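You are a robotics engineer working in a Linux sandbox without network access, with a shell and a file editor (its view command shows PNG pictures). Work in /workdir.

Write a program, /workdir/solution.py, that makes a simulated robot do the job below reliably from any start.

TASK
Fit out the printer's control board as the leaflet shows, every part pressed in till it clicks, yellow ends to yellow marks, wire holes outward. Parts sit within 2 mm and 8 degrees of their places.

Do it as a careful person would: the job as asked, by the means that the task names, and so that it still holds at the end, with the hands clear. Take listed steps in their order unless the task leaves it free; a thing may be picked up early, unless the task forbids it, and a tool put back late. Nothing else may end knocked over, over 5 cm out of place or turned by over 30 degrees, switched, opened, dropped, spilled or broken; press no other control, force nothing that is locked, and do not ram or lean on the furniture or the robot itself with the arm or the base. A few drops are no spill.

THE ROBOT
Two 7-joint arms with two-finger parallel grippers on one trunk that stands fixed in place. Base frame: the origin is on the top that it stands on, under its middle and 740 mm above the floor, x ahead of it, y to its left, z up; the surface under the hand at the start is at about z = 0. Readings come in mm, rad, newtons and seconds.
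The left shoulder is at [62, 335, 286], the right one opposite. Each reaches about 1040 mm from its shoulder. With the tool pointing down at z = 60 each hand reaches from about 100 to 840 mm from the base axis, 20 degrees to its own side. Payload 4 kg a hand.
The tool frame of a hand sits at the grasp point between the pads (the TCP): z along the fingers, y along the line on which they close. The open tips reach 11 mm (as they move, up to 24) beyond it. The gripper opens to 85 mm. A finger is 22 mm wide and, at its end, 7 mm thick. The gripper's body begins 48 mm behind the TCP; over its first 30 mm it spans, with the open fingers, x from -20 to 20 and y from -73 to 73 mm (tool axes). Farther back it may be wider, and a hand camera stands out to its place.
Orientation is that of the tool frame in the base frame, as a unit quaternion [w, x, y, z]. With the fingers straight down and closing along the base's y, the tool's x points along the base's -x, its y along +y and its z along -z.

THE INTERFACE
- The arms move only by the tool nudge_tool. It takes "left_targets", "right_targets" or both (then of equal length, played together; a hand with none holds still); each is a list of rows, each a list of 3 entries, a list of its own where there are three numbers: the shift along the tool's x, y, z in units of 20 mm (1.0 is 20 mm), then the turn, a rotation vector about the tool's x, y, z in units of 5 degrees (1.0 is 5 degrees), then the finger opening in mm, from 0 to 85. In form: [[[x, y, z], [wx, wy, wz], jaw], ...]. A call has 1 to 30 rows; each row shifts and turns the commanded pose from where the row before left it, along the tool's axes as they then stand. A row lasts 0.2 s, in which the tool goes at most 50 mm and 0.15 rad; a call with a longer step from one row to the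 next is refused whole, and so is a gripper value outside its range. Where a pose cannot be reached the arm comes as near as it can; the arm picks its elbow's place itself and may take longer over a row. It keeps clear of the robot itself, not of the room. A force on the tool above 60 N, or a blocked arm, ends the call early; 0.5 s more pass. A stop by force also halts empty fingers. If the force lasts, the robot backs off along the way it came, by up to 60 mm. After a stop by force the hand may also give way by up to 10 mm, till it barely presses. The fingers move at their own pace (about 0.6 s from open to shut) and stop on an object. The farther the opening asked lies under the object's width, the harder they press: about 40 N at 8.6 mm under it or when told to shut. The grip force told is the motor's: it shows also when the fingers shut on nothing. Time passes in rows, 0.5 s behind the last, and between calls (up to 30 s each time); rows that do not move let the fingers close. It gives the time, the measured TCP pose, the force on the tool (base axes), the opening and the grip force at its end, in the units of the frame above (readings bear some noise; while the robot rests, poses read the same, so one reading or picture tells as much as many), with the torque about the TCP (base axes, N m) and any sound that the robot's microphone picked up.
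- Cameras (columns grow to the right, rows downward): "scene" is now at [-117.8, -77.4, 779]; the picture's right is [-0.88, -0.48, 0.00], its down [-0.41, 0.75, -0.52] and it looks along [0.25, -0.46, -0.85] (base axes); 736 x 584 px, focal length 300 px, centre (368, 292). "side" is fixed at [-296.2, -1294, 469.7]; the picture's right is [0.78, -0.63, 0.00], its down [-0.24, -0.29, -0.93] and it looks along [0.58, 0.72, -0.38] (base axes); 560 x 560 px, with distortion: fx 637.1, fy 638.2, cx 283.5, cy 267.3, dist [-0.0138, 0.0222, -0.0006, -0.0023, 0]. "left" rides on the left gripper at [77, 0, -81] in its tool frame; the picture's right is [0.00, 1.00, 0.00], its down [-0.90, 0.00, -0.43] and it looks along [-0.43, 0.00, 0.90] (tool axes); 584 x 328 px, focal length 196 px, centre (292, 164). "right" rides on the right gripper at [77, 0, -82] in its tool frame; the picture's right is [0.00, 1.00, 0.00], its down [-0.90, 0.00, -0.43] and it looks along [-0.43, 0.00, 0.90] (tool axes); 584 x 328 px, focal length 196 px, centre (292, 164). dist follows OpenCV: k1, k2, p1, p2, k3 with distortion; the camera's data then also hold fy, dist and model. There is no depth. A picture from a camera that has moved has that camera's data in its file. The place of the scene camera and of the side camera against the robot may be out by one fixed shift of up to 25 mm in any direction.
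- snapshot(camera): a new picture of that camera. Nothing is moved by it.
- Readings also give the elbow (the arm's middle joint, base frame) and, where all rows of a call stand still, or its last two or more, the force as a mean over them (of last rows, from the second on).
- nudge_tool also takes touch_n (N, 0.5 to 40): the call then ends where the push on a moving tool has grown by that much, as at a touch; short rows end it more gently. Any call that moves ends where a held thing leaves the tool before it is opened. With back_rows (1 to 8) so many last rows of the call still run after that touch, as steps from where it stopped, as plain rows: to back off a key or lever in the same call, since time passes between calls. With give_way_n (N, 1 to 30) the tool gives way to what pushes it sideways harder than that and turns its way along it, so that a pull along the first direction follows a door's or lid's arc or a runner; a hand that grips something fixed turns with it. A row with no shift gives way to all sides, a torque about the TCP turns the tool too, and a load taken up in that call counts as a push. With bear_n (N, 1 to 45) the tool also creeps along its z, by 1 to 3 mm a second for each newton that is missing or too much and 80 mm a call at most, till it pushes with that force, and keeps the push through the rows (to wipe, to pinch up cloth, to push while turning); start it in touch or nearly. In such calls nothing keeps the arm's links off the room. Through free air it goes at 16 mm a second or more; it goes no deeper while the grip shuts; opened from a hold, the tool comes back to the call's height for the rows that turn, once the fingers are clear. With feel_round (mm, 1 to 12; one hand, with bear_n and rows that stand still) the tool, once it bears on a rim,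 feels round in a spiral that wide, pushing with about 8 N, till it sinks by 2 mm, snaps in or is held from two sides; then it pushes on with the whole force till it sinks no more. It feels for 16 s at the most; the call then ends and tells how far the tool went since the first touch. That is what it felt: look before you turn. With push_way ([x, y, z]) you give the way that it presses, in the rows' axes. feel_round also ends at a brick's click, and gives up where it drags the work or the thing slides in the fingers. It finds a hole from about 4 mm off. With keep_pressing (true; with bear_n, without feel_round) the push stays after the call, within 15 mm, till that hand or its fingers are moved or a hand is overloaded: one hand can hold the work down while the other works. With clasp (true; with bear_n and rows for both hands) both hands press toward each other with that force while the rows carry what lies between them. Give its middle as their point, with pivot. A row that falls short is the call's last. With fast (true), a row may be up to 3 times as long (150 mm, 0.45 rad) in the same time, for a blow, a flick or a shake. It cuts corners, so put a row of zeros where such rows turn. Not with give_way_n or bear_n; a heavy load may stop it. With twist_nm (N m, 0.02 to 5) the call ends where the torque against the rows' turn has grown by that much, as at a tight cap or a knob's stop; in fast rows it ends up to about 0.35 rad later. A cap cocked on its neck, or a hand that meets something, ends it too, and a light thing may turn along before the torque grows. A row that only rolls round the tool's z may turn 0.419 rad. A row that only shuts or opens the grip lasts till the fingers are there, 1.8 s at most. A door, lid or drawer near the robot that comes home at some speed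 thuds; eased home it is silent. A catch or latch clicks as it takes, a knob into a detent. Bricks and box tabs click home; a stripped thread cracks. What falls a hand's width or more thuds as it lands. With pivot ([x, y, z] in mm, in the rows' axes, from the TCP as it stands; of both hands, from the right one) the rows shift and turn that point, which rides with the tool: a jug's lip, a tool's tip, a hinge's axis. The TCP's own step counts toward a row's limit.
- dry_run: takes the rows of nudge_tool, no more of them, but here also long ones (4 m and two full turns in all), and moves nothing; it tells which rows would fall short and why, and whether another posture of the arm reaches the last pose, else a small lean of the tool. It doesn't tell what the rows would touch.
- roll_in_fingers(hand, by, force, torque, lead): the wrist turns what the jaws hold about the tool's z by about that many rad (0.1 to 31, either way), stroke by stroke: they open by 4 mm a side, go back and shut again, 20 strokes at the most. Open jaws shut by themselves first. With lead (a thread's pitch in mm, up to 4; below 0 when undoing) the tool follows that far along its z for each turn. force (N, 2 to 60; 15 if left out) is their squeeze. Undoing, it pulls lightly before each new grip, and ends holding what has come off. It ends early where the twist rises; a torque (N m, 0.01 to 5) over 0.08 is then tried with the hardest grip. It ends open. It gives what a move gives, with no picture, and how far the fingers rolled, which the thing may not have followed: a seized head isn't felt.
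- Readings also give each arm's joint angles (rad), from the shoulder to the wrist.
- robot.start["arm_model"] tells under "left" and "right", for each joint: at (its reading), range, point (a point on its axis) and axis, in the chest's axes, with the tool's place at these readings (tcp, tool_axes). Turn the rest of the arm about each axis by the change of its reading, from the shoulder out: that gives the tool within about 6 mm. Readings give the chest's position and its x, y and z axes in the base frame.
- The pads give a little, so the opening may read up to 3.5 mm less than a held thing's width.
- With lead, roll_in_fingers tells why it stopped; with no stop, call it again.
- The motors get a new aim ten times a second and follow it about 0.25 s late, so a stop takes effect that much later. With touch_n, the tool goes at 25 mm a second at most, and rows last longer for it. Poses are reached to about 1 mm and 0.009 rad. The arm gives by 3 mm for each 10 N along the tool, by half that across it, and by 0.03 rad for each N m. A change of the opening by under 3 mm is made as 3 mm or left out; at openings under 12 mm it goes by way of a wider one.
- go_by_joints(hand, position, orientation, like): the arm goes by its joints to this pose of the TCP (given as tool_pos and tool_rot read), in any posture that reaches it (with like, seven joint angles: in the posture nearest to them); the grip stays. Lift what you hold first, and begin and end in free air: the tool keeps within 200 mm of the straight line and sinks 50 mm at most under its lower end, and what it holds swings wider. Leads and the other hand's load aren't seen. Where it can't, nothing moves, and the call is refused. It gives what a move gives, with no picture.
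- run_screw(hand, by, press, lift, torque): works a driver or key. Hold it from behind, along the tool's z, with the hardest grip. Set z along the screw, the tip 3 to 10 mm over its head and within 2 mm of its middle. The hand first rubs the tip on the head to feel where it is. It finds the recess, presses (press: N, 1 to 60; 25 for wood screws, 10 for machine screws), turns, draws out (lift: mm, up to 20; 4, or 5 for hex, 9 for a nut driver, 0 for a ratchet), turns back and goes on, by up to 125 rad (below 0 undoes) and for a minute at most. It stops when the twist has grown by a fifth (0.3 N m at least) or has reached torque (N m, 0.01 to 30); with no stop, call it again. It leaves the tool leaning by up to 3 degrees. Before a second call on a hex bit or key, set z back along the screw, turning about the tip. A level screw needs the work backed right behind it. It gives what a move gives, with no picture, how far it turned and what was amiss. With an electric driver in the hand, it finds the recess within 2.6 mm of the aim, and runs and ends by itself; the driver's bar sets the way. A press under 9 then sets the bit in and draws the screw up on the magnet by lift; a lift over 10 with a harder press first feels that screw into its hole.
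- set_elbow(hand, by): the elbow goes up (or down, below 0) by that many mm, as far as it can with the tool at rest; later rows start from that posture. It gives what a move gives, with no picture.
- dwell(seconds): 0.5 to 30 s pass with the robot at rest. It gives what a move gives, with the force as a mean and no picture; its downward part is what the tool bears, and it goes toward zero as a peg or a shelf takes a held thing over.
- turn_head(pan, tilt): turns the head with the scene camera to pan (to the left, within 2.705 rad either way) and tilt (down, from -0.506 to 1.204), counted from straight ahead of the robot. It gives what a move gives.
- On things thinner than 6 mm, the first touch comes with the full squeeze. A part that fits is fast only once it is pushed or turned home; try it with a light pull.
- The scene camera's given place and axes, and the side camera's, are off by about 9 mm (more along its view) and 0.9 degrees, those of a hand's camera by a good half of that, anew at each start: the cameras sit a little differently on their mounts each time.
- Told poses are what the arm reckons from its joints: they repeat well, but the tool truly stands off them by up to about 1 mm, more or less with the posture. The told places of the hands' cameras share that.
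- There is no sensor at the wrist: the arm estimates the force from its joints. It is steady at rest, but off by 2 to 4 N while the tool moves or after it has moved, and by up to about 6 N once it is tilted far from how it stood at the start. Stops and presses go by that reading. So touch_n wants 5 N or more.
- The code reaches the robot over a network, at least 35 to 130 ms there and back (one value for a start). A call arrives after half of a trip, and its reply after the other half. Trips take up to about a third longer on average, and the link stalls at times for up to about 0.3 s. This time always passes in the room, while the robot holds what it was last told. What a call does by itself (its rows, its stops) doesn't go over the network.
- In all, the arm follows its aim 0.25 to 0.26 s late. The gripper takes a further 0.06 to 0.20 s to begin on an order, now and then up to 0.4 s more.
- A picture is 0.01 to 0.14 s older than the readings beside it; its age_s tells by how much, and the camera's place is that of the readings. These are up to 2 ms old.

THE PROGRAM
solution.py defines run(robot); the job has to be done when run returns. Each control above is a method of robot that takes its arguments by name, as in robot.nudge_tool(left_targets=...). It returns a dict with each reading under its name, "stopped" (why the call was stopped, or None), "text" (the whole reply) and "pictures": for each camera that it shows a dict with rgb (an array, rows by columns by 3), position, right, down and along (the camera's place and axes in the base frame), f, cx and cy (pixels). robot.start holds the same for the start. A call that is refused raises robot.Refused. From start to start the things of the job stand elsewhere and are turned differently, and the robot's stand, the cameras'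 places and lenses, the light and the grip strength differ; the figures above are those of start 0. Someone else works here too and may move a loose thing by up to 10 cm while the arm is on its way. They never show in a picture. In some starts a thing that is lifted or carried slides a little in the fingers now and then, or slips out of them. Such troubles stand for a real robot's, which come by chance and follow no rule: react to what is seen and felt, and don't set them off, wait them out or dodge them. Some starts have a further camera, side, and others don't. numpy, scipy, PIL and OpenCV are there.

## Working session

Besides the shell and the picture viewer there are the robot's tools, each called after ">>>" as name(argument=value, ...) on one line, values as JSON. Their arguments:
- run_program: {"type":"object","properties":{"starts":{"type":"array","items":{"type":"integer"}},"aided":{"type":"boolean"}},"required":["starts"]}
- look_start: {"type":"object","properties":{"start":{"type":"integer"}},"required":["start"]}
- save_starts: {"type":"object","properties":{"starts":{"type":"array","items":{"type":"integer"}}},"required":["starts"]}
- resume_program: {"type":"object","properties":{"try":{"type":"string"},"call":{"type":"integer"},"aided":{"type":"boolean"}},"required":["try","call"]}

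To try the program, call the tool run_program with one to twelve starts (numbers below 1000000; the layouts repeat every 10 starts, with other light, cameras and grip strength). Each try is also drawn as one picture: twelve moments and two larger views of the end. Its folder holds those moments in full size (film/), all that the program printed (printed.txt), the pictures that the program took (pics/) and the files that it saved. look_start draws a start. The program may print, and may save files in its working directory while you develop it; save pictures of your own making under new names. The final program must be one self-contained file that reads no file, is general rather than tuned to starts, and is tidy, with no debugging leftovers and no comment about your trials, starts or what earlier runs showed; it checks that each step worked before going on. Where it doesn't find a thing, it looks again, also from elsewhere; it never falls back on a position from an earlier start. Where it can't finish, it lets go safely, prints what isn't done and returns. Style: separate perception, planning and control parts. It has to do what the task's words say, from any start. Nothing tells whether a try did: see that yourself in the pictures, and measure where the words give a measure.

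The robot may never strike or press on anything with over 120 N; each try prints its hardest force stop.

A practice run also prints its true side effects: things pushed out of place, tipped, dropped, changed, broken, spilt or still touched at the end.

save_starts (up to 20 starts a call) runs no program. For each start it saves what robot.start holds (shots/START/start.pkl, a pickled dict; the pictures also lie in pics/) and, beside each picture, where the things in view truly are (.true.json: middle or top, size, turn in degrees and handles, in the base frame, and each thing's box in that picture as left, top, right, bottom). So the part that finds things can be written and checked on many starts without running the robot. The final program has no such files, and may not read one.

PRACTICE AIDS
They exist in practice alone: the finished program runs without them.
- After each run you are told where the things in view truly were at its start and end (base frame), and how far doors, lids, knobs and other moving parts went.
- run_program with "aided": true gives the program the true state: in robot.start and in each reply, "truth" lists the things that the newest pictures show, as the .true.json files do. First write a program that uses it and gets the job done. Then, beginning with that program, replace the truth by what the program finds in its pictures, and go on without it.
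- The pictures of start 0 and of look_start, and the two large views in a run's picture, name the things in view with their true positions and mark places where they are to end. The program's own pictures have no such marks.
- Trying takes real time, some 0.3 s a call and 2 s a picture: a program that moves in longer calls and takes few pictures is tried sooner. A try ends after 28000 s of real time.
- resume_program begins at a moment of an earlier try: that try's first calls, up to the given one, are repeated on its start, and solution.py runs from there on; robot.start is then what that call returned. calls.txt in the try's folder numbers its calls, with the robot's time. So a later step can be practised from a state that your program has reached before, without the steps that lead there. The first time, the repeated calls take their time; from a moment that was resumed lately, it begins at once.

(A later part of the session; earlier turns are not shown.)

>>> run_program(starts=[90,91,92,93,94,95,96,97,98,99,100,101], aided=false)

```text
start 90: the program ran to its end; ended at 1722 s after 979 calls; force stops 0; side effects: none; picture: runs/035_start90/film.png
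truly, at the start (base frame, mm): stepper driver middle [417.0, -192.0, 7.0], turned 49.0 degrees; stepper driver middle [424.0, -365.0, 7.0], turned 24.0 degrees; stepper driver middle [408.0, -408.0, 11.0], turned 83.0 degrees; stepper driver middle [322.0, -328.0, 11.0], turned 50.0 degrees; extruder driver middle [333.0, -113.0, 7.0], turned -85.0 degrees; blade fuse middle [375.0, -690.0, 3.0], turned 108.0 degrees; blade fuse middle [358.0, -498.0, 3.0], turned -17.0 degrees; blade fuse middle [182.0, -902.0, 3.0], turned -89.0 degrees; wide terminal block middle [367.0, -305.0, 7.0], turned -101.0 degrees; wide terminal block middle [89.0, -889.0, 7.0], turned 110.0 degrees; narrow terminal block middle [114.0, -608.0, 6.0], turned 147.0 degrees; narrow terminal block middle [347.0, -608.0, 6.0], turned 30.0 degrees; plug-in relay middle [92.0, -133.0, 8.0], turned -164.0 degrees; radio module middle [46.0, -510.0, 8.0], turned 140.0 degrees; fan bridge middle [383.0, -822.0, 16.0], turned -95.0 degrees; thing middle [555.0, -20.0, 83.0], turned 90.0 degrees
truly, at the end (base frame, mm): stepper driver middle [281.0, -420.0, 40.0], turned -90.0 degrees; stepper driver middle [281.0, -480.0, 40.0], turned -90.0 degrees; stepper driver middle [281.0, -450.0, 40.0], turned -90.0 degrees; stepper driver middle [281.0, -510.0, 40.0], turned -90.0 degrees; extruder driver middle [281.0, -540.0, 40.0], turned -90.0 degrees; blade fuse middle [241.0, -402.0, 38.0], turned -90.0 degrees; blade fuse middle [241.0, -426.0, 38.0], turned -90.0 degrees; blade fuse middle [241.0, -450.0, 38.0], turned -90.0 degrees; wide terminal block middle [197.0, -458.0, 39.0], turned -91.0 degrees; wide terminal block middle [197.0, -414.0, 39.0], turned -90.0 degrees; narrow terminal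 block middle [197.0, -542.0, 39.0], turned -90.0 degrees; narrow terminal block middle [197.0, -502.0, 39.0], turned -91.0 degrees; plug-in relay middle [239.0, -510.0, 39.0], turned -91.0 degrees; radio module middle [241.0, -550.0, 36.0], turned -90.0 degrees; fan bridge middle [281.0, -480.0, 46.0], turned 90.0 degrees; parts holder middle [220.0, -720.0, 7.0], turned -90.0 degrees
HOT END: the right hand lost its part
All parts are fitted.

start 91: the program ran to its end; ended at 1904 s after 1020 calls; force stops 0; side effects: none; picture: runs/035_start91/film.png
truly, at the start (base frame, mm): stepper driver middle [218.0, -186.0, 7.0], turned -101.0 degrees; stepper driver middle [55.0, -91.0, 7.0], turned 119.0 degrees; stepper driver middle [431.0, -813.0, 11.0], turned -129.0 degrees; stepper driver middle [19.0, -624.0, 11.0], turned -20.0 degrees; extruder driver middle [345.0, -246.0, 7.0], turned 77.0 degrees; blade fuse middle [343.0, -751.0, 3.0], turned -54.0 degrees; blade fuse middle [256.0, -383.0, 3.0], turned 179.0 degrees; blade fuse middle [261.0, -810.0, 3.0], turned -92.0 degrees; wide terminal block middle [32.0, -414.0, 7.0], turned 93.0 degrees; wide terminal block middle [113.0, -662.0, 7.0], turned -99.0 degrees; narrow terminal block middle [5.0, -539.0, 6.0], turned 94.0 degrees; narrow terminal block middle [366.0, -820.0, 6.0], turned 19.0 degrees; plug-in relay middle [349.0, -496.0, 8.0], turned -48.0 degrees; radio module middle [46.0, -569.0, 8.0], turned 148.0 degrees; fan bridge middle [329.0, -624.0, 16.0], turned -87.0 degrees; thing middle [505.0, -70.0, 83.0], turned 90.0 degrees
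truly, at the end (base frame, mm): stepper driver middle [231.0, -470.0, 40.0], turned -91.0 degrees; stepper driver middle [231.0, -560.0, 40.0], turned -90.0 degrees; stepper driver middle [231.0, -530.0, 40.0], turned -90.0 degrees; stepper driver middle [231.0, -500.0, 40.0], turned -91.0 degrees; extruder driver middle [231.0, -590.0, 40.0], turned -90.0 degrees; blade fuse middle [191.0, -452.0, 38.0], turned -90.0 degrees; blade fuse middle [191.0, -476.0, 38.0], turned -90.0 degrees; blade fuse middle [191.0, -500.0, 38.0], turned -90.0 degrees; wide terminal block middle [147.0, -508.0, 39.0], turned -90.0 degrees; wide terminal block middle [147.0, -464.0, 39.0], turned -90.0 degrees; narrow terminal block middle [147.0, -552.0, 39.0], turned -90.0 degrees; narrow terminal block middle [147.0, -592.0, 39.0], turned -90.0 degrees; plug-in relay middle [189.0, -560.0, 39.0], turned -90.0 degrees; radio module middle [191.0, -600.0, 36.0], turned -90.0 degrees; fan bridge middle [231.0, -530.0, 46.0], turned 90.0 degrees; parts holder middle [170.0, -770.0, 7.0], turned -90.0 degrees
Y: the stepper driver no longer lies as it was seen
All parts are fitted.

start 92: the program ran to its end; ended at 2067 s after 1080 calls; force stops 0; side effects: none; picture: runs/035_start92/film.png
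truly, at the start (base frame, mm): stepper driver middle [373.0, -98.0, 7.0], turned 26.0 degrees; stepper driver middle [372.0, -69.0, 7.0], turned -14.0 degrees; stepper driver middle [130.0, -297.0, 11.0], turned -73.0 degrees; stepper driver middle [346.0, -282.0, 11.0], turned -130.0 degrees; extruder driver middle [126.0, 142.0, 7.0], turned 161.0 degrees; blade fuse middle [148.0, -395.0, 3.0], turned 29.0 degrees; blade fuse middle [127.0, -42.0, 3.0], turned -173.0 degrees; blade fuse middle [96.0, -395.0, 3.0], turned 143.0 degrees; wide terminal block middle [98.0, -122.0, 7.0], turned 68.0 degrees; wide terminal block middle [450.0, -563.0, 7.0], turned -34.0 degrees; narrow terminal block middle [389.0, -181.0, 6.0], turned 104.0 degrees; narrow terminal block middle [355.0, -655.0, 6.0], turned 152.0 degrees; plug-in relay middle [133.0, -190.0, 8.0], turned 79.0 degrees; radio module middle [160.0, -656.0, 8.0], turned 46.0 degrees; fan bridge middle [334.0, -499.0, 20.0], turned -90.0 degrees; leaflet middle [555.0, -186.0, 133.0], turned -100.0 degrees
truly, at the end (base frame, mm): stepper driver middle [281.0, -280.0, 40.0], turned -90.0 degrees; stepper driver middle [281.0, -310.0, 40.0], turned -89.0 degrees; stepper driver middle [281.0, -220.0, 40.0], turned -90.0 degrees; stepper driver middle [281.0, -250.0, 40.0], turned -90.0 degrees; extruder driver middle [281.0, -340.0, 40.0], turned -90.0 degrees; blade fuse middle [241.0, -202.0, 38.0], turned 90.0 degrees; blade fuse middle [241.0, -226.0, 38.0], turned 90.0 degrees; blade fuse middle [241.0, -250.0, 38.0], turned 90.0 degrees; wide terminal block middle [197.0, -214.0, 39.0], turned -90.0 degrees; wide terminal block middle [197.0, -258.0, 39.0], turned -90.0 degrees; narrow terminal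 block middle [197.0, -342.0, 39.0], turned -91.0 degrees; narrow terminal block middle [197.0, -302.0, 39.0], turned -90.0 degrees; plug-in relay middle [239.0, -310.0, 39.0], turned 90.0 degrees; radio module middle [241.0, -350.0, 36.0], turned -90.0 degrees; fan bridge middle [281.0, -280.0, 46.0], turned 90.0 degrees; fan duct middle [305.0, 771.0, 7.0], turned -90.0 degrees
RELAY: the relay did not click in
All parts are fitted.

start 93: the program ran to its end; ended at 2129 s after 1129 calls; force stops 0; side effects: none; picture: runs/035_start93/film.png
truly, at the start (base frame, mm): stepper driver middle [65.0, -97.0, 7.0], turned 60.0 degrees; stepper driver middle [399.0, -196.0, 7.0], turned 65.0 degrees; stepper driver middle [349.0, -131.0, 11.0], turned 84.0 degrees; stepper driver middle [78.0, -144.0, 11.0], turned 159.0 degrees; extruder driver middle [100.0, 106.0, 7.0], turned -18.0 degrees; blade fuse middle [361.0, -349.0, 3.0], turned 127.0 degrees; blade fuse middle [337.0, -35.0, 3.0], turned 133.0 degrees; wide terminal block middle [222.0, -58.0, 10.0], turned 151.0 degrees; wide terminal block middle [299.0, -343.0, 7.0], turned -35.0 degrees; narrow terminal block middle [387.0, 7.0, 6.0], turned -88.0 degrees; narrow terminal block middle [354.0, -287.0, 6.0], turned -6.0 degrees; plug-in relay middle [106.0, -208.0, 8.0], turned 90.0 degrees; radio module middle [62.0, -198.0, 8.0], turned -70.0 degrees; fan bridge middle [319.0, -482.0, 16.0], turned 89.0 degrees; thing middle [525.0, -620.0, 83.0], turned 90.0 degrees; leaflet middle [538.0, -89.0, 133.0], turned -85.0 degrees
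truly, at the end (base frame, mm): stepper driver middle [281.0, -150.0, 40.0], turned -89.0 degrees; stepper driver middle [281.0, -210.0, 40.0], turned -90.0 degrees; stepper driver middle [281.0, -180.0, 40.0], turned -89.0 degrees; stepper driver middle [281.0, -120.0, 40.0], turned -91.0 degrees; extruder driver middle [281.0, -240.0, 40.0], turned -91.0 degrees; blade fuse middle [241.0, -102.0, 38.0], turned 90.0 degrees; blade fuse middle [241.0, -126.0, 38.0], turned 90.0 degrees; blade fuse middle [241.0, -150.0, 38.0], turned 90.0 degrees; wide terminal block middle [197.0, -158.0, 39.0], turned -91.0 degrees; wide terminal block middle [197.0, -114.0, 39.0], turned -90.0 degrees; narrow terminal block middle [197.0, -202.0, 39.0], turned -90.0 degrees; narrow terminal block middle [197.0, -242.0, 39.0], turned -90.0 degrees; plug-in relay middle [239.0, -210.0, 39.0], turned 90.0 degrees; radio module middle [241.0, -250.0, 36.0], turned -89.0 degrees; fan bridge middle [281.0, -180.0, 46.0], turned 90.0 degrees; broken fan middle [305.0, 600.0, 8.0], turned -102.0 degrees
All parts are fitted.

start 94: the program ran to its end; ended at 2916 s after 1481 calls; force stops 0; side effects: none; picture: runs/035_start94/film.png
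truly, at the start (base frame, mm): stepper driver middle [185.0, -63.0, 13.0], turned 71.0 degrees; stepper driver middle [289.0, 10.0, 7.0], turned 148.0 degrees; stepper driver middle [81.0, -32.0, 11.0], turned 149.0 degrees; stepper driver middle [316.0, -261.0, 15.0], turned 115.0 degrees; extruder driver middle [312.0, 124.0, 7.0], turned -70.0 degrees; blade fuse middle [351.0, -561.0, 3.0], turned -81.0 degrees; blade fuse middle [373.0, 135.0, 3.0], turned -115.0 degrees; blade fuse middle [220.0, -543.0, 3.0], turned -169.0 degrees; wide terminal block middle [360.0, -193.0, 7.0], turned -138.0 degrees; wide terminal block middle [171.0, -570.0, 7.0], turned 66.0 degrees; narrow terminal block middle [321.0, 200.0, 6.0], turned 174.0 degrees; narrow terminal block middle [362.0, -291.0, 6.0], turned 155.0 degrees; plug-in relay middle [103.0, 136.0, 8.0], turned -55.0 degrees; radio module middle [140.0, -112.0, 8.0], turned -90.0 degrees; fan bridge middle [360.0, -428.0, 16.0], turned 75.0 degrees; thing middle [524.0, -620.0, 83.0], turned 90.0 degrees
truly, at the end (base frame, mm): stepper driver middle [281.0, -120.0, 40.0], turned -90.0 degrees; stepper driver middle [281.0, -180.0, 40.0], turned -90.0 degrees; stepper driver middle [281.0, -210.0, 40.0], turned -89.0 degrees; stepper driver middle [281.0, -150.0, 40.0], turned -90.0 degrees; extruder driver middle [281.0, -240.0, 40.0], turned -91.0 degrees; blade fuse middle [241.0, -102.0, 38.0], turned 90.0 degrees; blade fuse middle [241.0, -126.0, 38.0], turned 90.0 degrees; blade fuse middle [241.0, -150.0, 38.0], turned 90.0 degrees; wide terminal block middle [197.0, -158.0, 39.0], turned -89.0 degrees; wide terminal block middle [197.0, -114.0, 39.0], turned -90.0 degrees; narrow terminal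 block middle [197.0, -202.0, 39.0], turned -90.0 degrees; narrow terminal block middle [197.0, -242.0, 39.0], turned -90.0 degrees; plug-in relay middle [239.0, -210.0, 39.0], turned 90.0 degrees; radio module middle [241.0, -250.0, 36.0], turned -90.0 degrees; fan bridge middle [281.0, -180.0, 46.0], turned 90.0 degrees; new fan middle [205.0, 600.0, 8.0], turned -82.0 degrees
Z1: the stepper driver did not click in
Z1: the right hand lost its part
Z1: the right hand lost its part
10A: the 10 A fuse did not click in
RELAY: the relay did not click in
HOT END: the left hand lost its part
All parts are fitted.

start 95: the program ran to its end; ended at 1874 s after 1052 calls; force stops 0; side effects: none; picture: runs/035_start95/film.png
truly, at the start (base frame, mm): stepper driver middle [88.0, -97.0, 7.0], turned -170.0 degrees; stepper driver middle [141.0, -421.0, 15.0], turned 41.0 degrees; stepper driver middle [63.0, -581.0, 11.0], turned 127.0 degrees; stepper driver middle [39.0, -777.0, 11.0], turned -99.0 degrees; extruder driver middle [-13.0, -227.0, 7.0], turned 139.0 degrees; blade fuse middle [277.0, -384.0, 3.0], turned 17.0 degrees; blade fuse middle [27.0, -169.0, 3.0], turned 122.0 degrees; blade fuse middle [29.0, -821.0, 3.0], turned 142.0 degrees; wide terminal block middle [306.0, -585.0, 7.0], turned -86.0 degrees; wide terminal block middle [75.0, -702.0, 7.0], turned -127.0 degrees; narrow terminal block middle [-16.0, -365.0, 6.0], turned -20.0 degrees; narrow terminal block middle [269.0, -791.0, 6.0], turned 111.0 degrees; plug-in relay middle [320.0, -397.0, 8.0], turned 175.0 degrees; radio module middle [57.0, -513.0, 8.0], turned -116.0 degrees; fan bridge middle [320.0, -797.0, 16.0], turned 90.0 degrees; thing middle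 [505.0, -70.0, 83.0], turned 90.0 degrees
truly, at the end (base frame, mm): stepper driver middle [231.0, -470.0, 40.0], turned -90.0 degrees; stepper driver middle [231.0, -500.0, 40.0], turned -89.0 degrees; stepper driver middle [231.0, -560.0, 40.0], turned -90.0 degrees; stepper driver middle [231.0, -530.0, 40.0], turned -90.0 degrees; extruder driver middle [231.0, -590.0, 40.0], turned -90.0 degrees; blade fuse middle [191.0, -452.0, 38.0], turned -90.0 degrees; blade fuse middle [191.0, -476.0, 38.0], turned -90.0 degrees; blade fuse middle [191.0, -500.0, 38.0], turned -90.0 degrees; wide terminal block middle [147.0, -508.0, 39.0], turned -90.0 degrees; wide terminal block middle [147.0, -464.0, 39.0], turned -90.0 degrees; narrow terminal block middle [147.0, -552.0, 39.0], turned -89.0 degrees; narrow terminal block middle [147.0, -592.0, 39.0], turned -89.0 degrees; plug-in relay middle [189.0, -560.0, 39.0], turned -91.0 degrees; radio module middle [191.0, -600.0, 36.0], turned -90.0 degrees; fan bridge middle [231.0, -530.0, 46.0], turned 90.0 degrees; parts holder middle [170.0, -770.0, 7.0], turned -90.0 degrees
FAN: the right hand lost its part
All parts are fitted.

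start 96: the program ran to its end; ended at 2446 s after 1326 calls; force stops 0; side effects: none; picture: runs/035_start96/film.png
truly, at the start (base frame, mm): stepper driver middle [239.0, -309.0, 7.0], turned 153.0 degrees; stepper driver middle [54.0, -410.0, 7.0], turned 51.0 degrees; stepper driver middle [52.0, -470.0, 11.0], turned 41.0 degrees; stepper driver middle [346.0, -506.0, 11.0], turned -74.0 degrees; extruder driver middle [272.0, -255.0, 7.0], turned -98.0 degrees; blade fuse middle [64.0, -521.0, 3.0], turned 17.0 degrees; blade fuse middle [306.0, -630.0, 3.0], turned 50.0 degrees; blade fuse middle [203.0, -652.0, 6.0], turned -70.0 degrees; wide terminal block middle [299.0, -418.0, 7.0], turned 137.0 degrees; wide terminal block middle [41.0, -746.0, 7.0], turned -100.0 degrees; narrow terminal block middle [4.0, -570.0, 6.0], turned -2.0 degrees; narrow terminal block middle [19.0, -667.0, 6.0], turned -91.0 degrees; plug-in relay middle [279.0, -490.0, 8.0], turned -84.0 degrees; radio module middle [270.0, -584.0, 12.0], turned 165.0 degrees; fan bridge middle [320.0, -752.0, 16.0], turned -85.0 degrees; thing middle [505.0, -70.0, 83.0], turned 90.0 degrees
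truly, at the end (base frame, mm): stepper driver middle [231.0, -530.0, 40.0], turned -90.0 degrees; stepper driver middle [231.0, -500.0, 40.0], turned -90.0 degrees; stepper driver middle [231.0, -470.0, 40.0], turned -91.0 degrees; stepper driver middle [231.0, -560.0, 40.0], turned -90.0 degrees; extruder driver middle [231.0, -590.0, 40.0], turned -89.0 degrees; blade fuse middle [191.0, -452.0, 38.0], turned -90.0 degrees; blade fuse middle [191.0, -476.0, 38.0], turned -90.0 degrees; blade fuse middle [191.0, -500.0, 38.0], turned -90.0 degrees; wide terminal block middle [147.0, -508.0, 39.0], turned -90.0 degrees; wide terminal block middle [147.0, -464.0, 39.0], turned -91.0 degrees; narrow terminal block middle [147.0, -552.0, 39.0], turned -89.0 degrees; narrow terminal block middle [147.0, -592.0, 39.0], turned -90.0 degrees; plug-in relay middle [189.0, -560.0, 39.0], turned 90.0 degrees; radio module middle [191.0, -600.0, 36.0], turned -90.0 degrees; fan bridge middle [231.0, -530.0, 46.0], turned 90.0 degrees; parts holder middle [170.0, -770.0, 7.0], turned -90.0 degrees
Y: the right hand lost its part
RELAY: the right hand lost its part
RADIO: the fingers did not close rightly on the radio module
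HOT END: the right hand lost its part
All parts are fitted.

start 97: the program ran to its end; ended at 2020 s after 1040 calls; force stops 0; side effects: none; picture: runs/035_start97/film.png
truly, at the start (base frame, mm): stepper driver middle [106.0, 161.0, 7.0], turned -85.0 degrees; stepper driver middle [398.0, 40.0, 7.0], turned 85.0 degrees; stepper driver middle [326.0, -113.0, 11.0], turned 131.0 degrees; stepper driver middle [439.0, -415.0, 11.0], turned -122.0 degrees; extruder driver middle [109.0, 2.0, 7.0], turned 119.0 degrees; blade fuse middle [298.0, -466.0, 3.0], turned 92.0 degrees; blade fuse middle [147.0, -167.0, 3.0], turned -135.0 degrees; blade fuse middle [375.0, -451.0, 3.0], turned 93.0 degrees; wide terminal block middle [394.0, -123.0, 7.0], turned -136.0 degrees; wide terminal block middle [105.0, -210.0, 7.0], turned 154.0 degrees; narrow terminal block middle [329.0, 102.0, 6.0], turned -55.0 degrees; narrow terminal block middle [355.0, -174.0, 6.0], turned -107.0 degrees; plug-in relay middle [93.0, 45.0, 8.0], turned -19.0 degrees; radio module middle [389.0, -334.0, 8.0], turned -31.0 degrees; fan bridge middle [43.0, -482.0, 16.0], turned -93.0 degrees; thing middle [524.0, -620.0, 83.0], turned 90.0 degrees
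truly, at the end (base frame, mm): stepper driver middle [281.0, -180.0, 40.0], turned -89.0 degrees; stepper driver middle [281.0, -210.0, 40.0], turned -90.0 degrees; stepper driver middle [281.0, -120.0, 40.0], turned -91.0 degrees; stepper driver middle [281.0, -150.0, 40.0], turned -91.0 degrees; extruder driver middle [281.0, -240.0, 40.0], turned -90.0 degrees; blade fuse middle [241.0, -102.0, 38.0], turned 90.0 degrees; blade fuse middle [241.0, -126.0, 38.0], turned 90.0 degrees; blade fuse middle [241.0, -150.0, 38.0], turned 90.0 degrees; wide terminal block middle [197.0, -158.0, 39.0], turned -90.0 degrees; wide terminal block middle [197.0, -114.0, 39.0], turned -90.0 degrees; narrow terminal block middle [197.0, -202.0, 39.0], turned -90.0 degrees; narrow terminal block middle [197.0, -242.0, 39.0], turned -90.0 degrees; plug-in relay middle [239.0, -210.0, 39.0], turned 90.0 degrees; radio module middle [241.0, -250.0, 36.0], turned -90.0 degrees; fan bridge middle [281.0, -180.0, 46.0], turned 90.0 degrees; new fan middle [205.0, 600.0, 8.0], turned -82.0 degrees
All parts are fitted.

start 98: the program ran to its end; ended at 3291 s after 1747 calls; force stops 0; side effects: none; picture: runs/035_start98/film.png
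truly, at the start (base frame, mm): stepper driver middle [355.0, -41.0, 7.0], turned 164.0 degrees; stepper driver middle [134.0, -71.0, 7.0], turned 16.0 degrees; stepper driver middle [207.0, -310.0, 11.0], turned -170.0 degrees; stepper driver middle [117.0, -147.0, 11.0], turned -22.0 degrees; extruder driver middle [112.0, -222.0, 7.0], turned -85.0 degrees; blade fuse middle [380.0, -485.0, 3.0], turned 90.0 degrees; blade fuse middle [303.0, -69.0, 11.0], turned 176.0 degrees; blade fuse middle [350.0, -167.0, 3.0], turned 79.0 degrees; wide terminal block middle [405.0, -190.0, 7.0], turned -110.0 degrees; wide terminal block middle [396.0, -340.0, 7.0], turned -104.0 degrees; narrow terminal block middle [129.0, -265.0, 6.0], turned -10.0 degrees; narrow terminal block middle [141.0, -385.0, 6.0], turned -74.0 degrees; plug-in relay middle [131.0, 171.0, 8.0], turned 29.0 degrees; radio module middle [337.0, -287.0, 8.0], turned 90.0 degrees; fan bridge middle [307.0, -430.0, 20.0], turned -85.0 degrees; thing middle [525.0, -620.0, 83.0], turned 90.0 degrees
truly, at the end (base frame, mm): stepper driver middle [281.0, -150.0, 40.0], turned -91.0 degrees; stepper driver middle [281.0, -180.0, 40.0], turned -90.0 degrees; stepper driver middle [281.0, -210.0, 40.0], turned -91.0 degrees; stepper driver middle [281.0, -120.0, 40.0], turned -90.0 degrees; extruder driver middle [281.0, -240.0, 40.0], turned -90.0 degrees; blade fuse middle [241.0, -102.0, 38.0], turned 90.0 degrees; blade fuse middle [241.0, -126.0, 38.0], turned 90.0 degrees; blade fuse middle [241.0, -150.0, 38.0], turned 90.0 degrees; wide terminal block middle [197.0, -158.0, 39.0], turned -90.0 degrees; wide terminal block middle [197.0, -114.0, 39.0], turned -90.0 degrees; narrow terminal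 block middle [197.0, -202.0, 39.0], turned -89.0 degrees; narrow terminal block middle [197.0, -242.0, 39.0], turned -90.0 degrees; plug-in relay middle [238.0, 35.0, 21.0], turned -71.0 degrees; radio module middle [241.0, -250.0, 36.0], turned -90.0 degrees; fan bridge middle [281.0, -180.0, 46.0], turned 90.0 degrees; new fan middle [205.0, 600.0, 8.0], turned -82.0 degrees
RELAY: the right hand lost its part
RELAY: no relay was found
RELAY: no relay was found
RADIO: the radio module did not click in
RADIO: the radio module did not click in
FAN: the right hand lost its part
Not fitted: RELAY (relay)

start 99: the program ran to its end; ended at 1809 s after 992 calls; force stops 0; side effects: none; picture: runs/035_start99/film.png
truly, at the start (base frame, mm): stepper driver middle [336.0, -83.0, 7.0], turned -161.0 degrees; stepper driver middle [62.0, -26.0, 7.0], turned -135.0 degrees; stepper driver middle [395.0, -118.0, 11.0], turned 44.0 degrees; stepper driver middle [329.0, -255.0, 11.0], turned -117.0 degrees; extruder driver middle [151.0, -114.0, 7.0], turned 76.0 degrees; blade fuse middle [251.0, -604.0, 3.0], turned -84.0 degrees; blade fuse middle [347.0, 13.0, 3.0], turned 165.0 degrees; blade fuse middle [44.0, -252.0, 3.0], turned -162.0 degrees; wide terminal block middle [334.0, 141.0, 7.0], turned -4.0 degrees; wide terminal block middle [385.0, -252.0, 7.0], turned 122.0 degrees; narrow terminal block middle [306.0, 75.0, 6.0], turned 87.0 degrees; narrow terminal block middle [358.0, -185.0, 6.0], turned 154.0 degrees; plug-in relay middle [141.0, 207.0, 8.0], turned 74.0 degrees; radio module middle [243.0, -350.0, 16.0], turned 89.0 degrees; fan bridge middle [371.0, -547.0, 16.0], turned -72.0 degrees; leaflet middle [541.0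, -163.0, 133.0], turned -94.0 degrees
truly, at the end (base frame, mm): stepper driver middle [281.0, -180.0, 40.0], turned -91.0 degrees; stepper driver middle [281.0, -210.0, 40.0], turned -91.0 degrees; stepper driver middle [281.0, -120.0, 40.0], turned -90.0 degrees; stepper driver middle [281.0, -150.0, 40.0], turned -91.0 degrees; extruder driver middle [281.0, -240.0, 40.0], turned -90.0 degrees; blade fuse middle [241.0, -102.0, 38.0], turned 90.0 degrees; blade fuse middle [241.0, -126.0, 38.0], turned 90.0 degrees; blade fuse middle [241.0, -150.0, 38.0], turned 90.0 degrees; wide terminal block middle [197.0, -114.0, 39.0], turned -90.0 degrees; wide terminal block middle [197.0, -158.0, 39.0], turned -90.0 degrees; narrow terminal block middle [197.0, -202.0, 39.0], turned -90.0 degrees; narrow terminal block middle [197.0, -242.0, 39.0], turned -90.0 degrees; plug-in relay middle [239.0, -210.0, 39.0], turned 89.0 degrees; radio module middle [241.0, -250.0, 36.0], turned -90.0 degrees; fan bridge middle [281.0, -180.0, 46.0], turned -90.0 degrees; new fan middle [205.0, 600.0, 8.0], turned -82.0 degrees
All parts are fitted.

start 100: the program ran to its end; ended at 2144 s after 1132 calls; force stops 0; side effects: none; picture: runs/035_start100/film.png
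truly, at the start (base frame, mm): stepper driver middle [417.0, -192.0, 7.0], turned 49.0 degrees; stepper driver middle [424.0, -365.0, 7.0], turned 24.0 degrees; stepper driver middle [408.0, -408.0, 11.0], turned 83.0 degrees; stepper driver middle [322.0, -328.0, 11.0], turned 50.0 degrees; extruder driver middle [333.0, -113.0, 7.0], turned -85.0 degrees; blade fuse middle [375.0, -690.0, 3.0], turned 108.0 degrees; blade fuse middle [358.0, -499.0, 3.0], turned -17.0 degrees; blade fuse middle [181.0, -902.0, 3.0], turned -89.0 degrees; wide terminal block middle [367.0, -305.0, 7.0], turned -101.0 degrees; wide terminal block middle [89.0, -889.0, 7.0], turned 110.0 degrees; narrow terminal block middle [114.0, -608.0, 6.0], turned 147.0 degrees; narrow terminal block middle [346.0, -608.0, 6.0], turned 30.0 degrees; plug-in relay middle [92.0, -133.0, 8.0], turned -164.0 degrees; radio module middle [45.0, -510.0, 8.0], turned 140.0 degrees; fan bridge middle [383.0, -822.0, 16.0], turned -95.0 degrees; thing middle [555.0, -20.0, 83.0], turned 90.0 degrees
truly, at the end (base frame, mm): stepper driver middle [281.0, -450.0, 40.0], turned -90.0 degrees; stepper driver middle [281.0, -420.0, 40.0], turned -91.0 degrees; stepper driver middle [281.0, -510.0, 40.0], turned -91.0 degrees; stepper driver middle [281.0, -480.0, 40.0], turned -90.0 degrees; extruder driver middle [281.0, -540.0, 40.0], turned -90.0 degrees; blade fuse middle [241.0, -402.0, 38.0], turned -90.0 degrees; blade fuse middle [241.0, -426.0, 38.0], turned -90.0 degrees; blade fuse middle [241.0, -450.0, 38.0], turned -90.0 degrees; wide terminal block middle [197.0, -414.0, 39.0], turned -91.0 degrees; wide terminal block middle [197.0, -458.0, 39.0], turned -91.0 degrees; narrow terminal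 block middle [197.0, -542.0, 39.0], turned -91.0 degrees; narrow terminal block middle [197.0, -502.0, 39.0], turned -90.0 degrees; plug-in relay middle [239.0, -510.0, 39.0], turned -91.0 degrees; radio module middle [241.0, -550.0, 36.0], turned -90.0 degrees; fan bridge middle [281.0, -480.0, 46.0], turned -90.0 degrees; parts holder middle [220.0, -720.0, 7.0], turned -90.0 degrees
E: the right hand lost its part
E: the right hand lost its part
E: the fingers did not get round the extruder driver
All parts are fitted.

start 101: the program ran to its end; ended at 1676 s after 931 calls; force stops 0; side effects: none; picture: runs/035_start101/film.png
truly, at the start (base frame, mm): stepper driver middle [218.0, -186.0, 7.0], turned -101.0 degrees; stepper driver middle [55.0, -91.0, 7.0], turned 119.0 degrees; stepper driver middle [431.0, -814.0, 11.0], turned -129.0 degrees; stepper driver middle [19.0, -624.0, 11.0], turned -20.0 degrees; extruder driver middle [345.0, -246.0, 7.0], turned 77.0 degrees; blade fuse middle [342.0, -751.0, 3.0], turned -54.0 degrees; blade fuse middle [256.0, -383.0, 3.0], turned 179.0 degrees; blade fuse middle [261.0, -810.0, 3.0], turned -93.0 degrees; wide terminal block middle [32.0, -414.0, 7.0], turned 93.0 degrees; wide terminal block middle [112.0, -662.0, 7.0], turned -99.0 degrees; narrow terminal block middle [5.0, -539.0, 6.0], turned 94.0 degrees; narrow terminal block middle [366.0, -820.0, 6.0], turned 19.0 degrees; plug-in relay middle [349.0, -496.0, 8.0], turned -48.0 degrees; radio module middle [46.0, -569.0, 8.0], turned 148.0 degrees; fan bridge middle [328.0, -625.0, 16.0], turned -87.0 degrees; thing middle [505.0, -70.0, 83.0], turned 90.0 degrees
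truly, at the end (base frame, mm): stepper driver middle [231.0, -530.0, 40.0], turned -90.0 degrees; stepper driver middle [231.0, -560.0, 40.0], turned -90.0 degrees; stepper driver middle [231.0, -500.0, 40.0], turned -90.0 degrees; stepper driver middle [231.0, -470.0, 40.0], turned -90.0 degrees; extruder driver middle [231.0, -590.0, 40.0], turned -90.0 degrees; blade fuse middle [191.0, -452.0, 38.0], turned -90.0 degrees; blade fuse middle [191.0, -476.0, 38.0], turned -90.0 degrees; blade fuse middle [191.0, -500.0, 38.0], turned -90.0 degrees; wide terminal block middle [147.0, -508.0, 39.0], turned -90.0 degrees; wide terminal block middle [147.0, -464.0, 39.0], turned -90.0 degrees; narrow terminal block middle [147.0, -552.0, 39.0], turned -90.0 degrees; narrow terminal block middle [147.0, -592.0, 39.0], turned -91.0 degrees; plug-in relay middle [189.0, -560.0, 39.0], turned -90.0 degrees; radio module middle [191.0, -600.0, 37.0], turned -91.0 degrees; fan bridge middle [231.0, -530.0, 46.0], turned 90.0 degrees; parts holder middle [170.0, -770.0, 7.0], turned -90.0 degrees
All parts are fitted.
```

```bash
cd /workdir; ls runs/035_start98 | head; ls runs/035_start98/pics | wc -l; cat runs/035_start98/printed.txt; grep -n "snapshot" runs/035_start98/calls.txt | wc -l; head -5 runs/035_start98/calls.txt; cat dev/vp.py
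```

```text
calls.txt
film
film.png
pics
printed.txt
solution.py
786
RELAY: the right hand lost its part
RELAY: no relay was found
RELAY: no relay was found
RADIO: the radio module did not click in
RADIO: the radio module did not click in
FAN: the right hand lost its part
Not fitted: RELAY (relay)
389
1 6.9 s go_by_joints
2 13.8 s go_by_joints
3 22.1 s go_by_joints
4 30.2 s go_by_joints
5 31.0 s nudge_tool
# vp.py 32.40 a,b,c cols scale : tiles the framework's pictures by call number
import sys,glob,cv2,numpy as np
r,s=sys.argv[1].split('.');d=glob.glob(f'/workdir/runs/{int(r):03d}_start{s}')[0]
cols=int(sys.argv[3]) if len(sys.argv)>3 else 3;sc=float(sys.argv[4]) if len(sys.argv)>4 else 1
ims=[]
for n in sys.argv[2].split(','):
    f=glob.glob(f'{d}/pics/{int(n):03d}_*.png')[0];im=cv2.resize(cv2.imread(f),None,fx=sc,fy=sc,interpolation=cv2.INTER_AREA if sc<1 else cv2.INTER_CUBIC)
    cv2.putText(im,n,(4,16),0,0.55,(0,255,255),2);ims.append(im)
while len(ims)%cols: ims.append(ims[0]*0)
cv2.imwrite('/workdir/pics/m.png',np.vstack([np.hstack(ims[i:i+cols]) for i in range(0,len(ims),cols)]))
```

View /workdir/runs/035_start98/film.png

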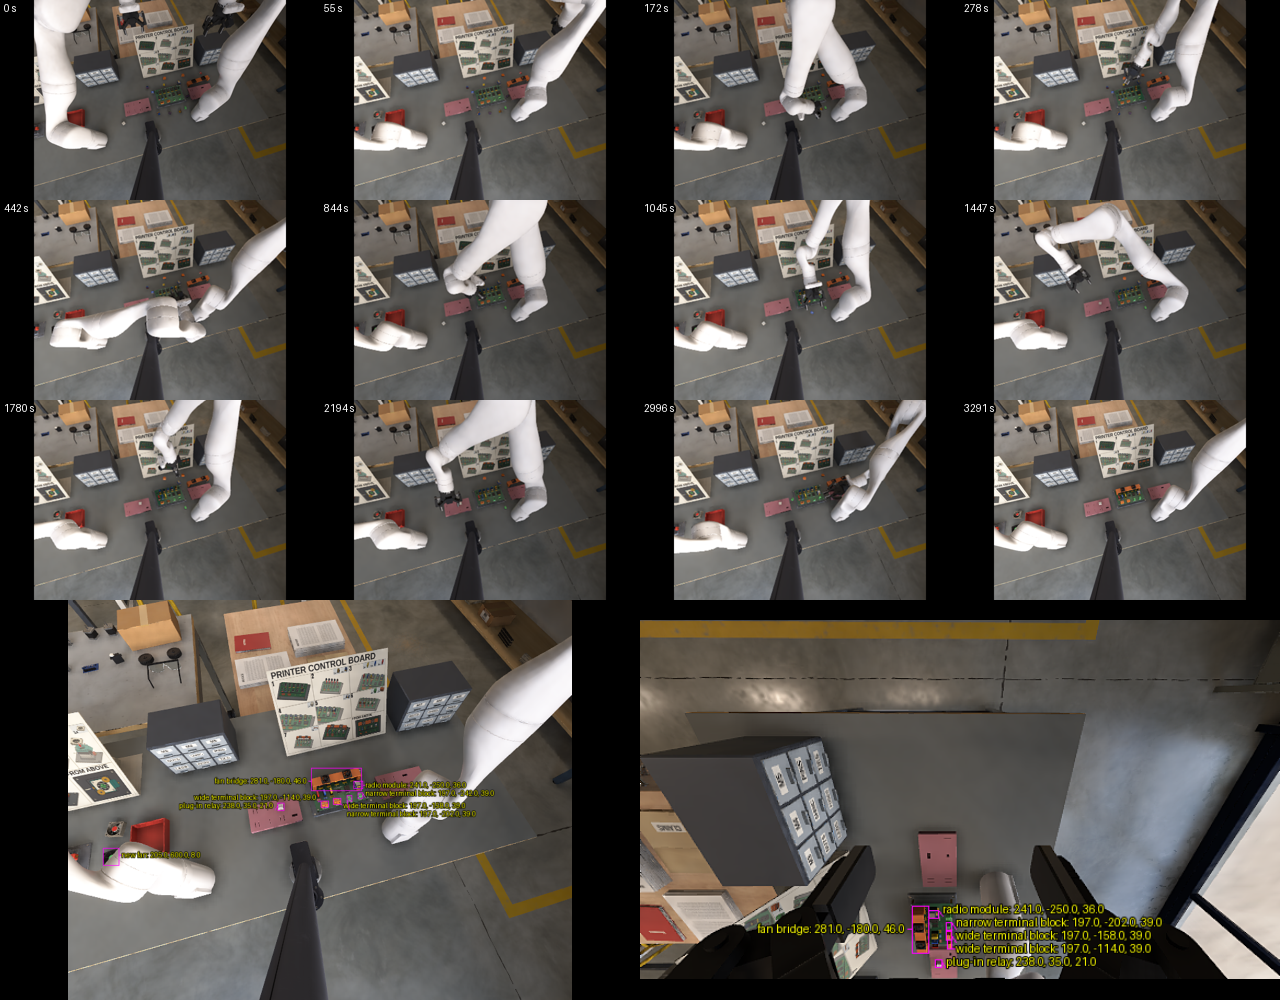

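```bash
cd /workdir; cat src/e_scene.py src/d_camera.py
```

```text
# ======================================================================================
# Perception: the bench top, the furniture, the holders and the board
# ======================================================================================

STEP = 4.0
XS, YS = np.arange(-100, 640, STEP), np.arange(-1100, 1100, STEP)
GRID = np.dstack([*np.meshgrid(XS, YS), np.zeros((len(YS), len(XS)))])
BOARD_HEIGHT, CABINET_TOP, FURNITURE_TOP, WORK_SPAN = 25.6, 190.0, 280.0, 540.0


def from_above(view, mask, z=0.0):
    """A mask laid onto the level plane at height z; zero where the picture doesn't show that plane."""
    points = GRID + z * EZ
    pixels = view.project(points).astype(np.float32)
    pixels[apply(inverse(view.camera), points)[..., 2] < 20] = -9
    return cv2.remap((mask * view.free).astype(np.float32), pixels, None, cv2.INTER_LINEAR)


def votes(views, test, z):
    """For each cell of the plane, the share of the views of it in which its colour passes the test."""
    passed = sum(from_above(view, test(view.rgb), z) for view in views)
    return passed / (sum(from_above(view, 1, z) for view in views) + 0.1)


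def cover(view, outlines, margin=0):
    """Mask of what convex things, given by their corners, cover in the picture."""
    mask = np.zeros(view.rgb.shape[:2], np.uint8)
    for corners in outlines:
        if apply(inverse(view.camera), corners)[:, 2].max() > 5:
            cv2.fillConvexPoly(mask, cv2.convexHull(np.rint(view.project(corners).clip(-3e4, 3e4)).astype(np.int32)), 1)
    return grown(mask, margin)


def grown(mask, margin):
    return cv2.dilate(mask.astype(np.uint8), np.ones((2 * margin + 1,) * 2, np.uint8)) > 0


def opened(mask, size):
    return ndimage.binary_opening(mask, np.ones((size, size), bool))


def colourfulness(rgb):
    return np.ptp(rgb, axis=-1) / (rgb.mean(-1) + 0.25)


def is_pink(rgb):
    r, g, b = np.moveaxis(smooth(rgb, 0.7), -1, 0)
    return (r > 1.17 * g) & (r < 2.3 * g) & (b > 1.01 * g) & (r > 1.08 * b)


def is_orange(rgb):
    r, g, b = np.moveaxis(rgb, -1, 0)
    return (r > 1.35 * g) & (g > 1.3 * b)


def is_white(rgb):
    return (rgb.min(-1) > 1.3) & (rgb[..., 2] < 1.1 * rgb[..., 0])


def bare_top(view):
    """Mask of the bare bench top: the even grey that runs on from the open zone before the robot."""
    soft = smooth(view.rgb, 1.0)
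    level = np.log(soft + 0.1)
    slope = np.hypot(cv2.Sobel(level, cv2.CV_32F, 1, 0), cv2.Sobel(level, cv2.CV_32F, 0, 1)).max(-1) / 8
    grey = (colourfulness(soft) < 0.18) & (view.free > 0)
    if not grey.any():
        return grey
    even = grey & (slope < max(0.018, 2.6 * np.median(slope[grey])))
    count, labels = cv2.connectedComponents(opened(even, 3).astype(np.uint8), connectivity=4)
    keep = np.bincount(labels[in_open_zone(view)], minlength=count) > 300
    keep[0] = False
    return grown(keep[labels], 1) & grey


def board_outline(views, yaws):
    """Where the circuit board's green lies best in the views, as a pose that may be off by half a turn."""
    green, white = votes(views, is_board_green, BOARD_HEIGHT), votes(views, is_white, BOARD_HEIGHT)
    around = np.dstack([*np.meshgrid(*[np.arange(-38, 39) * STEP] * 2), np.zeros((77, 77))])
    best = (-np.inf, None)
    for yaw in yaws:
        beyond = (np.abs(apply(turn(EZ, -yaw), around)) - BOARD.high[0])[..., :2].max(-1)
        inside, ring = ((m / m.sum()).astype(np.float32) for m in (beyond < 0, (beyond > 0) & (beyond < 24)))
        score = cv2.filter2D(green, -1, inside - ring) - cv2.filter2D(white, -1, ring)
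        cell = np.unravel_index(score.argmax(), score.shape)
        best = max(best, (score[cell], shift(GRID[cell] + BOARD_HEIGHT * EZ) @ turn(EZ, yaw)), key=lambda b: b[0])
    return best[1] if best[0] > 0.25 else None


def find_board(views):
    """The board's pose from far views of the whole bench, or None."""
    outline = board_outline(views, range(0, 180, 4))
    if outline is None:
        return None
    view = max(views, key=lambda v: (v.shows(apply(outline, BOARD.outline)).sum(), -np.linalg.norm((v.camera - outline)[:3, 3])))
    outline = board_outline([view], [np.degrees(untwist(outline)[5])]) if len(views) > 1 else outline
    fits = [fit_pose(BOARD, at, [view], [2, 1, 0.5], held_near(at, 8, (1, 1, 4)), true_colours=True)
            for at in (outline, outline @ turn(EZ, 180))]
    return min(fits, key=lambda fit: fit[2][0].mean_cost())[0]


def board_in_view(shape, view, board):
    """The best fit of the board to one view whose camera is not well known, and the weight that it deserves."""
    outline = board_outline([view], [np.degrees(untwist(board)[5])])
    starts = [at for at in (board, outline) if at is not None and apart(at, board)[0] < 45]
    rough = [fit_pose(shape, at, [view], [3, 1.5], held_near(at, 15, (1, 1, 2)), true_colours=True) for at in starts]
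    at = min(rough, key=lambda fit: fit[2][0].mean_cost())[0]
    at, info, _ = fit_pose(shape, at, [view], [0.7, 0], held_near(at, 15, (1, 1, 2)))
    return at, np.linalg.cholesky(info / 2 + info.T / 2 + 1e-6 * np.eye(6)).T / 1.5


def calibrate(shape, views, board, board_doubt):
    """From views of the board by one hand: its camera's mount, the board's pose and the camera's blur."""
    seen = [(view, *board_in_view(shape, view, board)) for view in views]
    level = shift(*board[:2, 3], BOARD_HEIGHT) @ turn(EZ, np.degrees(untwist(board)[5]))
    doubts = np.r_[8, 8, 8, 0.01, 0.01, 0.01, board_doubt, board_doubt, 0.15, 0.002, 0.002, board_doubt / 150]

    def misfit(x):
        mount, at = CAMERA_MOUNT @ twist(x[:6]), level @ twist(x[6:])
        return np.concatenate([x / doubts] + [weight @ untwist(inverse(view.tool @ mount @ inverse(view.camera) @ fit) @ at)
                                              for view, fit, weight in seen])
    x = least_squares(misfit, np.zeros(12), x_scale=doubts, loss='cauchy', f_scale=4).x

    def blur_cost(blur):
        return sum(Comparison(replace(view, blur=blur), view.window(apply(at, shape.outline), 4), [(shape, at)]).cost()
                   for view, at, _ in seen[:2])
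    return CAMERA_MOUNT @ twist(x[:6]), level @ twist(x[6:]), min((0.45, 0.6, 0.8, 1.0, 1.25, 1.6), key=blur_cost)


def find_holders(views):
    """Poses of the pink parts holders."""
    share = votes(views, is_pink, HOLDER.high[0, 2])
    pink = opened(share > 0.55, 3)
    count, labels, stats, _ = cv2.connectedComponentsWithStats(grown(pink, 1).astype(np.uint8))

    def covered(at):
        return share[(np.abs(apply(inverse(at), GRID)[..., :2]) < HOLDER.high[0, :2]).all(-1)].sum()
    holders = []
    for label in range(1, count):
        if stats[label, cv2.CC_STAT_AREA] * STEP ** 2 > 8000:
            (x, y), (w, h), angle = cv2.minAreaRect(GRID[(labels == label) & pink][:, :2].astype(np.float32))
            at = max((shift(x, y, 0) @ turn(EZ, angle + 90 * (w > h)) @ shift(0, along, 0) for along in range(-45, 46, 3)), key=covered)
            near = [view for view in views if view.shows(apply(at, HOLDER.outline)).sum() >= 3]
            holders.append(fit_pose(HOLDER, at, near, [2, 0.7], held_near(at, (4, 4, 0.3), (0.1, 0.1, 3)))[0])
    return holders


class TopMap:
    """Which cells of the bench top have been seen bare, and where furniture stands on the rest."""

    def __init__(self):
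        self.surveyed, self.green, self.orange = np.zeros((3, *GRID.shape[:2]), bool)
        self.times_bare = np.zeros(GRID.shape[:2], int)

    @property
    def bare(self):
        return self.times_bare > 0

    def add(self, view, bare):
        self.times_bare += from_above(view, bare) > 0.9

    def add_survey(self, view):
        """From a view that looks straight down. Other views only sharpen the furniture's edges."""
        self.surveyed |= from_above(view, bare_top(view)) > 0.9
        self.green |= from_above(view, is_board_green(view.rgb)) > 0.5
        self.orange |= from_above(view, is_orange(view.rgb)) > 0.5

    def spots(self, middle):
        """Points near the middle with bare top all round them."""
        near = (GRID[..., 0] > 40) & (GRID[..., 0] < 460) & (np.abs(GRID[..., 1] - middle) < 420)
        return GRID[::6, ::6][(~grown(~self.bare, 6) & near)[::6, ::6]][:, :2]

    def unexplained(self, middle, known):
        """Points of the work area that have not been seen bare and where nothing is known to be."""
        cells = ~self.bare & (GRID[..., 0] > OPEN_ZONE[0] - 20) & (GRID[..., 0] < 500) & (np.abs(GRID[..., 1] - middle) < WORK_SPAN)
        cells[cells] = known.clearance(np.c_[GRID[cells], np.zeros(cells.sum())] + (0, 0, 6, 0)) > 5
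        return GRID[opened(cells, 3)]

    def furniture(self, low_things):
        """Solids for all that is not bare or known to be low: a slope for the leaflet, upright blocks for the rest."""
        unknown = ~self.surveyed & ~(grown(self.surveyed, 4) & (self.times_bare > 1)) & (GRID[..., 0] > OPEN_ZONE[1] - 40)
        unknown[unknown] = low_things.clearance(np.c_[GRID[unknown], np.zeros(unknown.sum())] + (0, 0, 4, 0)) > 6
        upright, solids = np.ones(len(YS), bool), Solids()
        leaflet = self._leaflet(self._front(unknown))
        if leaflet:
            at, half = leaflet
            upright = np.abs(YS - at[1, 3]) > half + 8
            solids += Solids.block((0, -half, 0), (160, half, 320), at @ turn(EY, 30))
            solids += Solids.block((150, -half - 20, 0), (320, half + 20, FURNITURE_TOP), at)
        front, start = ndimage.grey_opening(self._front(unknown & ~grown(opened(self.orange, 2), 3)), 21), 0
        for row in range(1, len(YS) + 1):
            if row == len(YS) or upright[row] != upright[start] or np.ptp(front[start:row + 1]) > 2 * STEP:
                if upright[start]:
                    solids += stepped_block(front[start:row].min() - 8, YS[start] - STEP / 2, YS[row - 1] + STEP / 2)
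                start = row
        return solids

    @staticmethod
    def _front(unknown):
        """For each row of cells, how far ahead the first wide thing begins."""
        return XS[opened(unknown | (XS >= XS[-15]), 15).argmax(1)]

    def _leaflet(self, front):
        """The pose and half the length of the straight foot line under the leaflet's green pictures, or None."""
        behind = GRID[..., 0] - front[:, None]
        pictures = ndimage.uniform_filter1d((self.green & (behind > 0) & (behind < 160)).any(1) * 1.0, 101)
        if pictures.max() < 0.35:
            return None
        middle = np.median(YS[pictures > 0.9 * pictures.max()])
        near, best = np.abs(YS - middle) < 170, (0, None)
        for slope, x in itertools.product(np.arange(-0.3, 0.3, 0.01), np.arange(front[near].min(), front[near].min() + 60, 2)):
            off = front - x - slope * (YS - middle)
            best = max(best, ((np.abs(off[near]) < 4).sum() - (off[near] < -8).sum(), (slope, x, off)), key=lambda b: b[0])
        if best[0] < 0.3 * near.sum():
            return None
        slope, x, off = best[1]
        labels, _ = ndimage.label(ndimage.binary_closing(np.abs(off) < 10, np.ones(9, bool)))
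        first, last = YS[(labels == np.bincount(labels[near], labels[near] > 0).argmax()) & (np.abs(YS - middle) < 310)][[0, -1]]
        y = (first + last) / 2
        return shift(x + slope * (y - middle), y, 0) @ turn(EZ, -np.degrees(np.arctan(slope))), (last - first) / 2 + 12


def stepped_block(front, y0, y1):
    """Room for a drawer cabinet from `front` on, and for something taller that leans back."""
    return Solids.block((front, y0, 0), (900, y1, CABINET_TOP)) + Solids.block((front + 110, y0, 0), (900, y1, FURNITURE_TOP))


CAMERA_MOUNT = shift(77, 0, -81.5) @ turn(EY, -25.5) @ turn(EZ, 90)
OPEN_ZONE = (-40, 330)


def tip_reach(gap):
    """How far the finger tips stand beyond the TCP; they swing on links of 57.5 mm."""
    return np.sqrt(57.5 ** 2 - (gap / 2 - 5.7) ** 2) - 33.0


def gripper_blocks(gap):
    """Convex blocks, in the tool frame, that cover the gripper as its camera sees it. The pads come first."""
    y, z = gap / 2, tip_reach(gap)

    def prism(x, *outline):
        return np.array([(side * x, *corner) for side in (-1, 1) for corner in outline])
    finger = [prism(11, (y, z), (y + 7, z), (y + 7, z - 38), (y, z - 38)),
              prism(7.5, (y + 6, z - 3), (y + 10, z - 4), (y + 14, z - 25), (y + 19, z - 42), (y + 6, z - 52)),
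              prism(13.5, (y + 2, z - 41), (y + 8, z - 34), (y + 28, z - 44), (y + 33, z - 50), (y + 4, z - 57)),
              prism(19.5, (y + 1, z - 44), (y + 8, z - 38), (y + 15, z - 45), (20, -84), (6, -80)),
              prism(8, (y + 21, z - 47), (y + 33, z - 45), (74 + y / 20, -72), (58, -95), (20, -80))]
    return [block * (1, side, 1) for block in finger for side in (1, -1)] + [prism(30, (-38, -62), (38, -62), (38, -90), (-38, -90))]


def clear_of_gripper(view, margin):
    """Mask of the pixels that the gripper leaves free."""
    hidden = np.zeros(view.rgb.shape[:2], np.uint8)
    for block in gripper_blocks(view.gap):
        cv2.fillConvexPoly(hidden, cv2.convexHull(np.rint(view.project(apply(view.tool, block))).astype(np.int32)), 1)
    return 1 - cv2.dilate(hidden, np.ones((2 * margin + 1,) * 2, np.uint8)).astype(np.float32)


def all_pixels(view):
    return np.dstack(np.meshgrid(*map(np.arange, view.rgb.shape[1::-1])))


def in_open_zone(view):
    """Mask of the pixels that look at the strip before the robot where no furniture stands."""
    x = view.on_plane(all_pixels(view), 0)[..., 0]
    return (x > OPEN_ZONE[0]) & (x < OPEN_ZONE[1])


def hide_balls(view, balls):
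    """Takes what the balls cover out of the view's free pixels."""
    rays = view.rays(all_pixels(view))
    rays /= np.linalg.norm(rays, axis=-1, keepdims=True)
    for *centre, radius in balls - np.r_[view.camera[:3, 3], 0]:
        view.free[rays @ centre > np.sqrt(max(np.dot(centre, centre) - radius ** 2, 900))] = 0


class HandCamera:
    """What has been found out about a hand's camera."""

    def __init__(self, hand):
        self.hand, self.mount, self.blur, self.calibrated = hand, CAMERA_MOUNT.copy(), 0.7, False
        self.grey, self.greys, self.shifts = np.full(3, 95.0), [], []

    def _tool_pose(self, picture, reading):
        """The camera's told pose is finer than the hand's, but off by a fixed shift in the hand and one in the base."""
        left, _, right = np.linalg.svd(np.c_[picture['right'], picture['down'], picture['along']])
        tool = pose(left @ right, picture['position']) @ inverse(CAMERA_MOUNT)
        self.shifts.append(np.c_[1.5 * tool[:3, :3], np.eye(3), (reading - tool)[:3, 3]])
        rows = np.vstack(self.shifts)
        both = least_squares(lambda x: np.r_[(rows[:, :6] @ x - rows[:, 6]) / 0.3, x], np.zeros(6), loss='soft_l1').x
        return shift(self.shifts[-1][:, :6] @ both) @ tool

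    def _find_grey(self, view):
        """The bench top's colour in a picture; exposure and light keep it near what it was in the others."""
        top = view.rgb[(view.free > 0) & in_open_zone(view) & (np.ptp(view.rgb, axis=-1) < 0.2 * view.rgb.max(-1))]
        settled = len(self.greys) > 2
        usual = np.median(self.greys, axis=0) if settled else self.grey
        top = top[top.mean(-1) > 0.62 * usual.mean() * settled]
        if len(top) < 8000:
            return usual
        self.greys.append(np.median(top, axis=0))
        return usual * np.clip(self.greys[-1].mean() / usual.mean(), 0.75, 1.35) if settled else self.greys[-1]

    def view(self, picture, tool_reading, gap, robot_balls):
        """The picture with its colours taken against the bench top's grey."""
        tool = self._tool_pose(picture, tool_reading)
        view = View(np.float32(picture['rgb']), tool @ self.mount, picture['f'],
                    np.array([picture['cx'], picture['cy']]) - 0.5, self.blur, tool, gap, self.hand)
        view.free = clear_of_gripper(view, 3)
        hide_balls(view, robot_balls)
        self.grey = self._find_grey(view)
        view.rgb /= np.float32(self.grey)
        return view

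    def revised(self, view):
        """An earlier view with the camera as it is known now."""
        view = replace(view, camera=view.tool @ self.mount, blur=self.blur)
        return replace(view, free=view.free * clear_of_gripper(view, 3))
```

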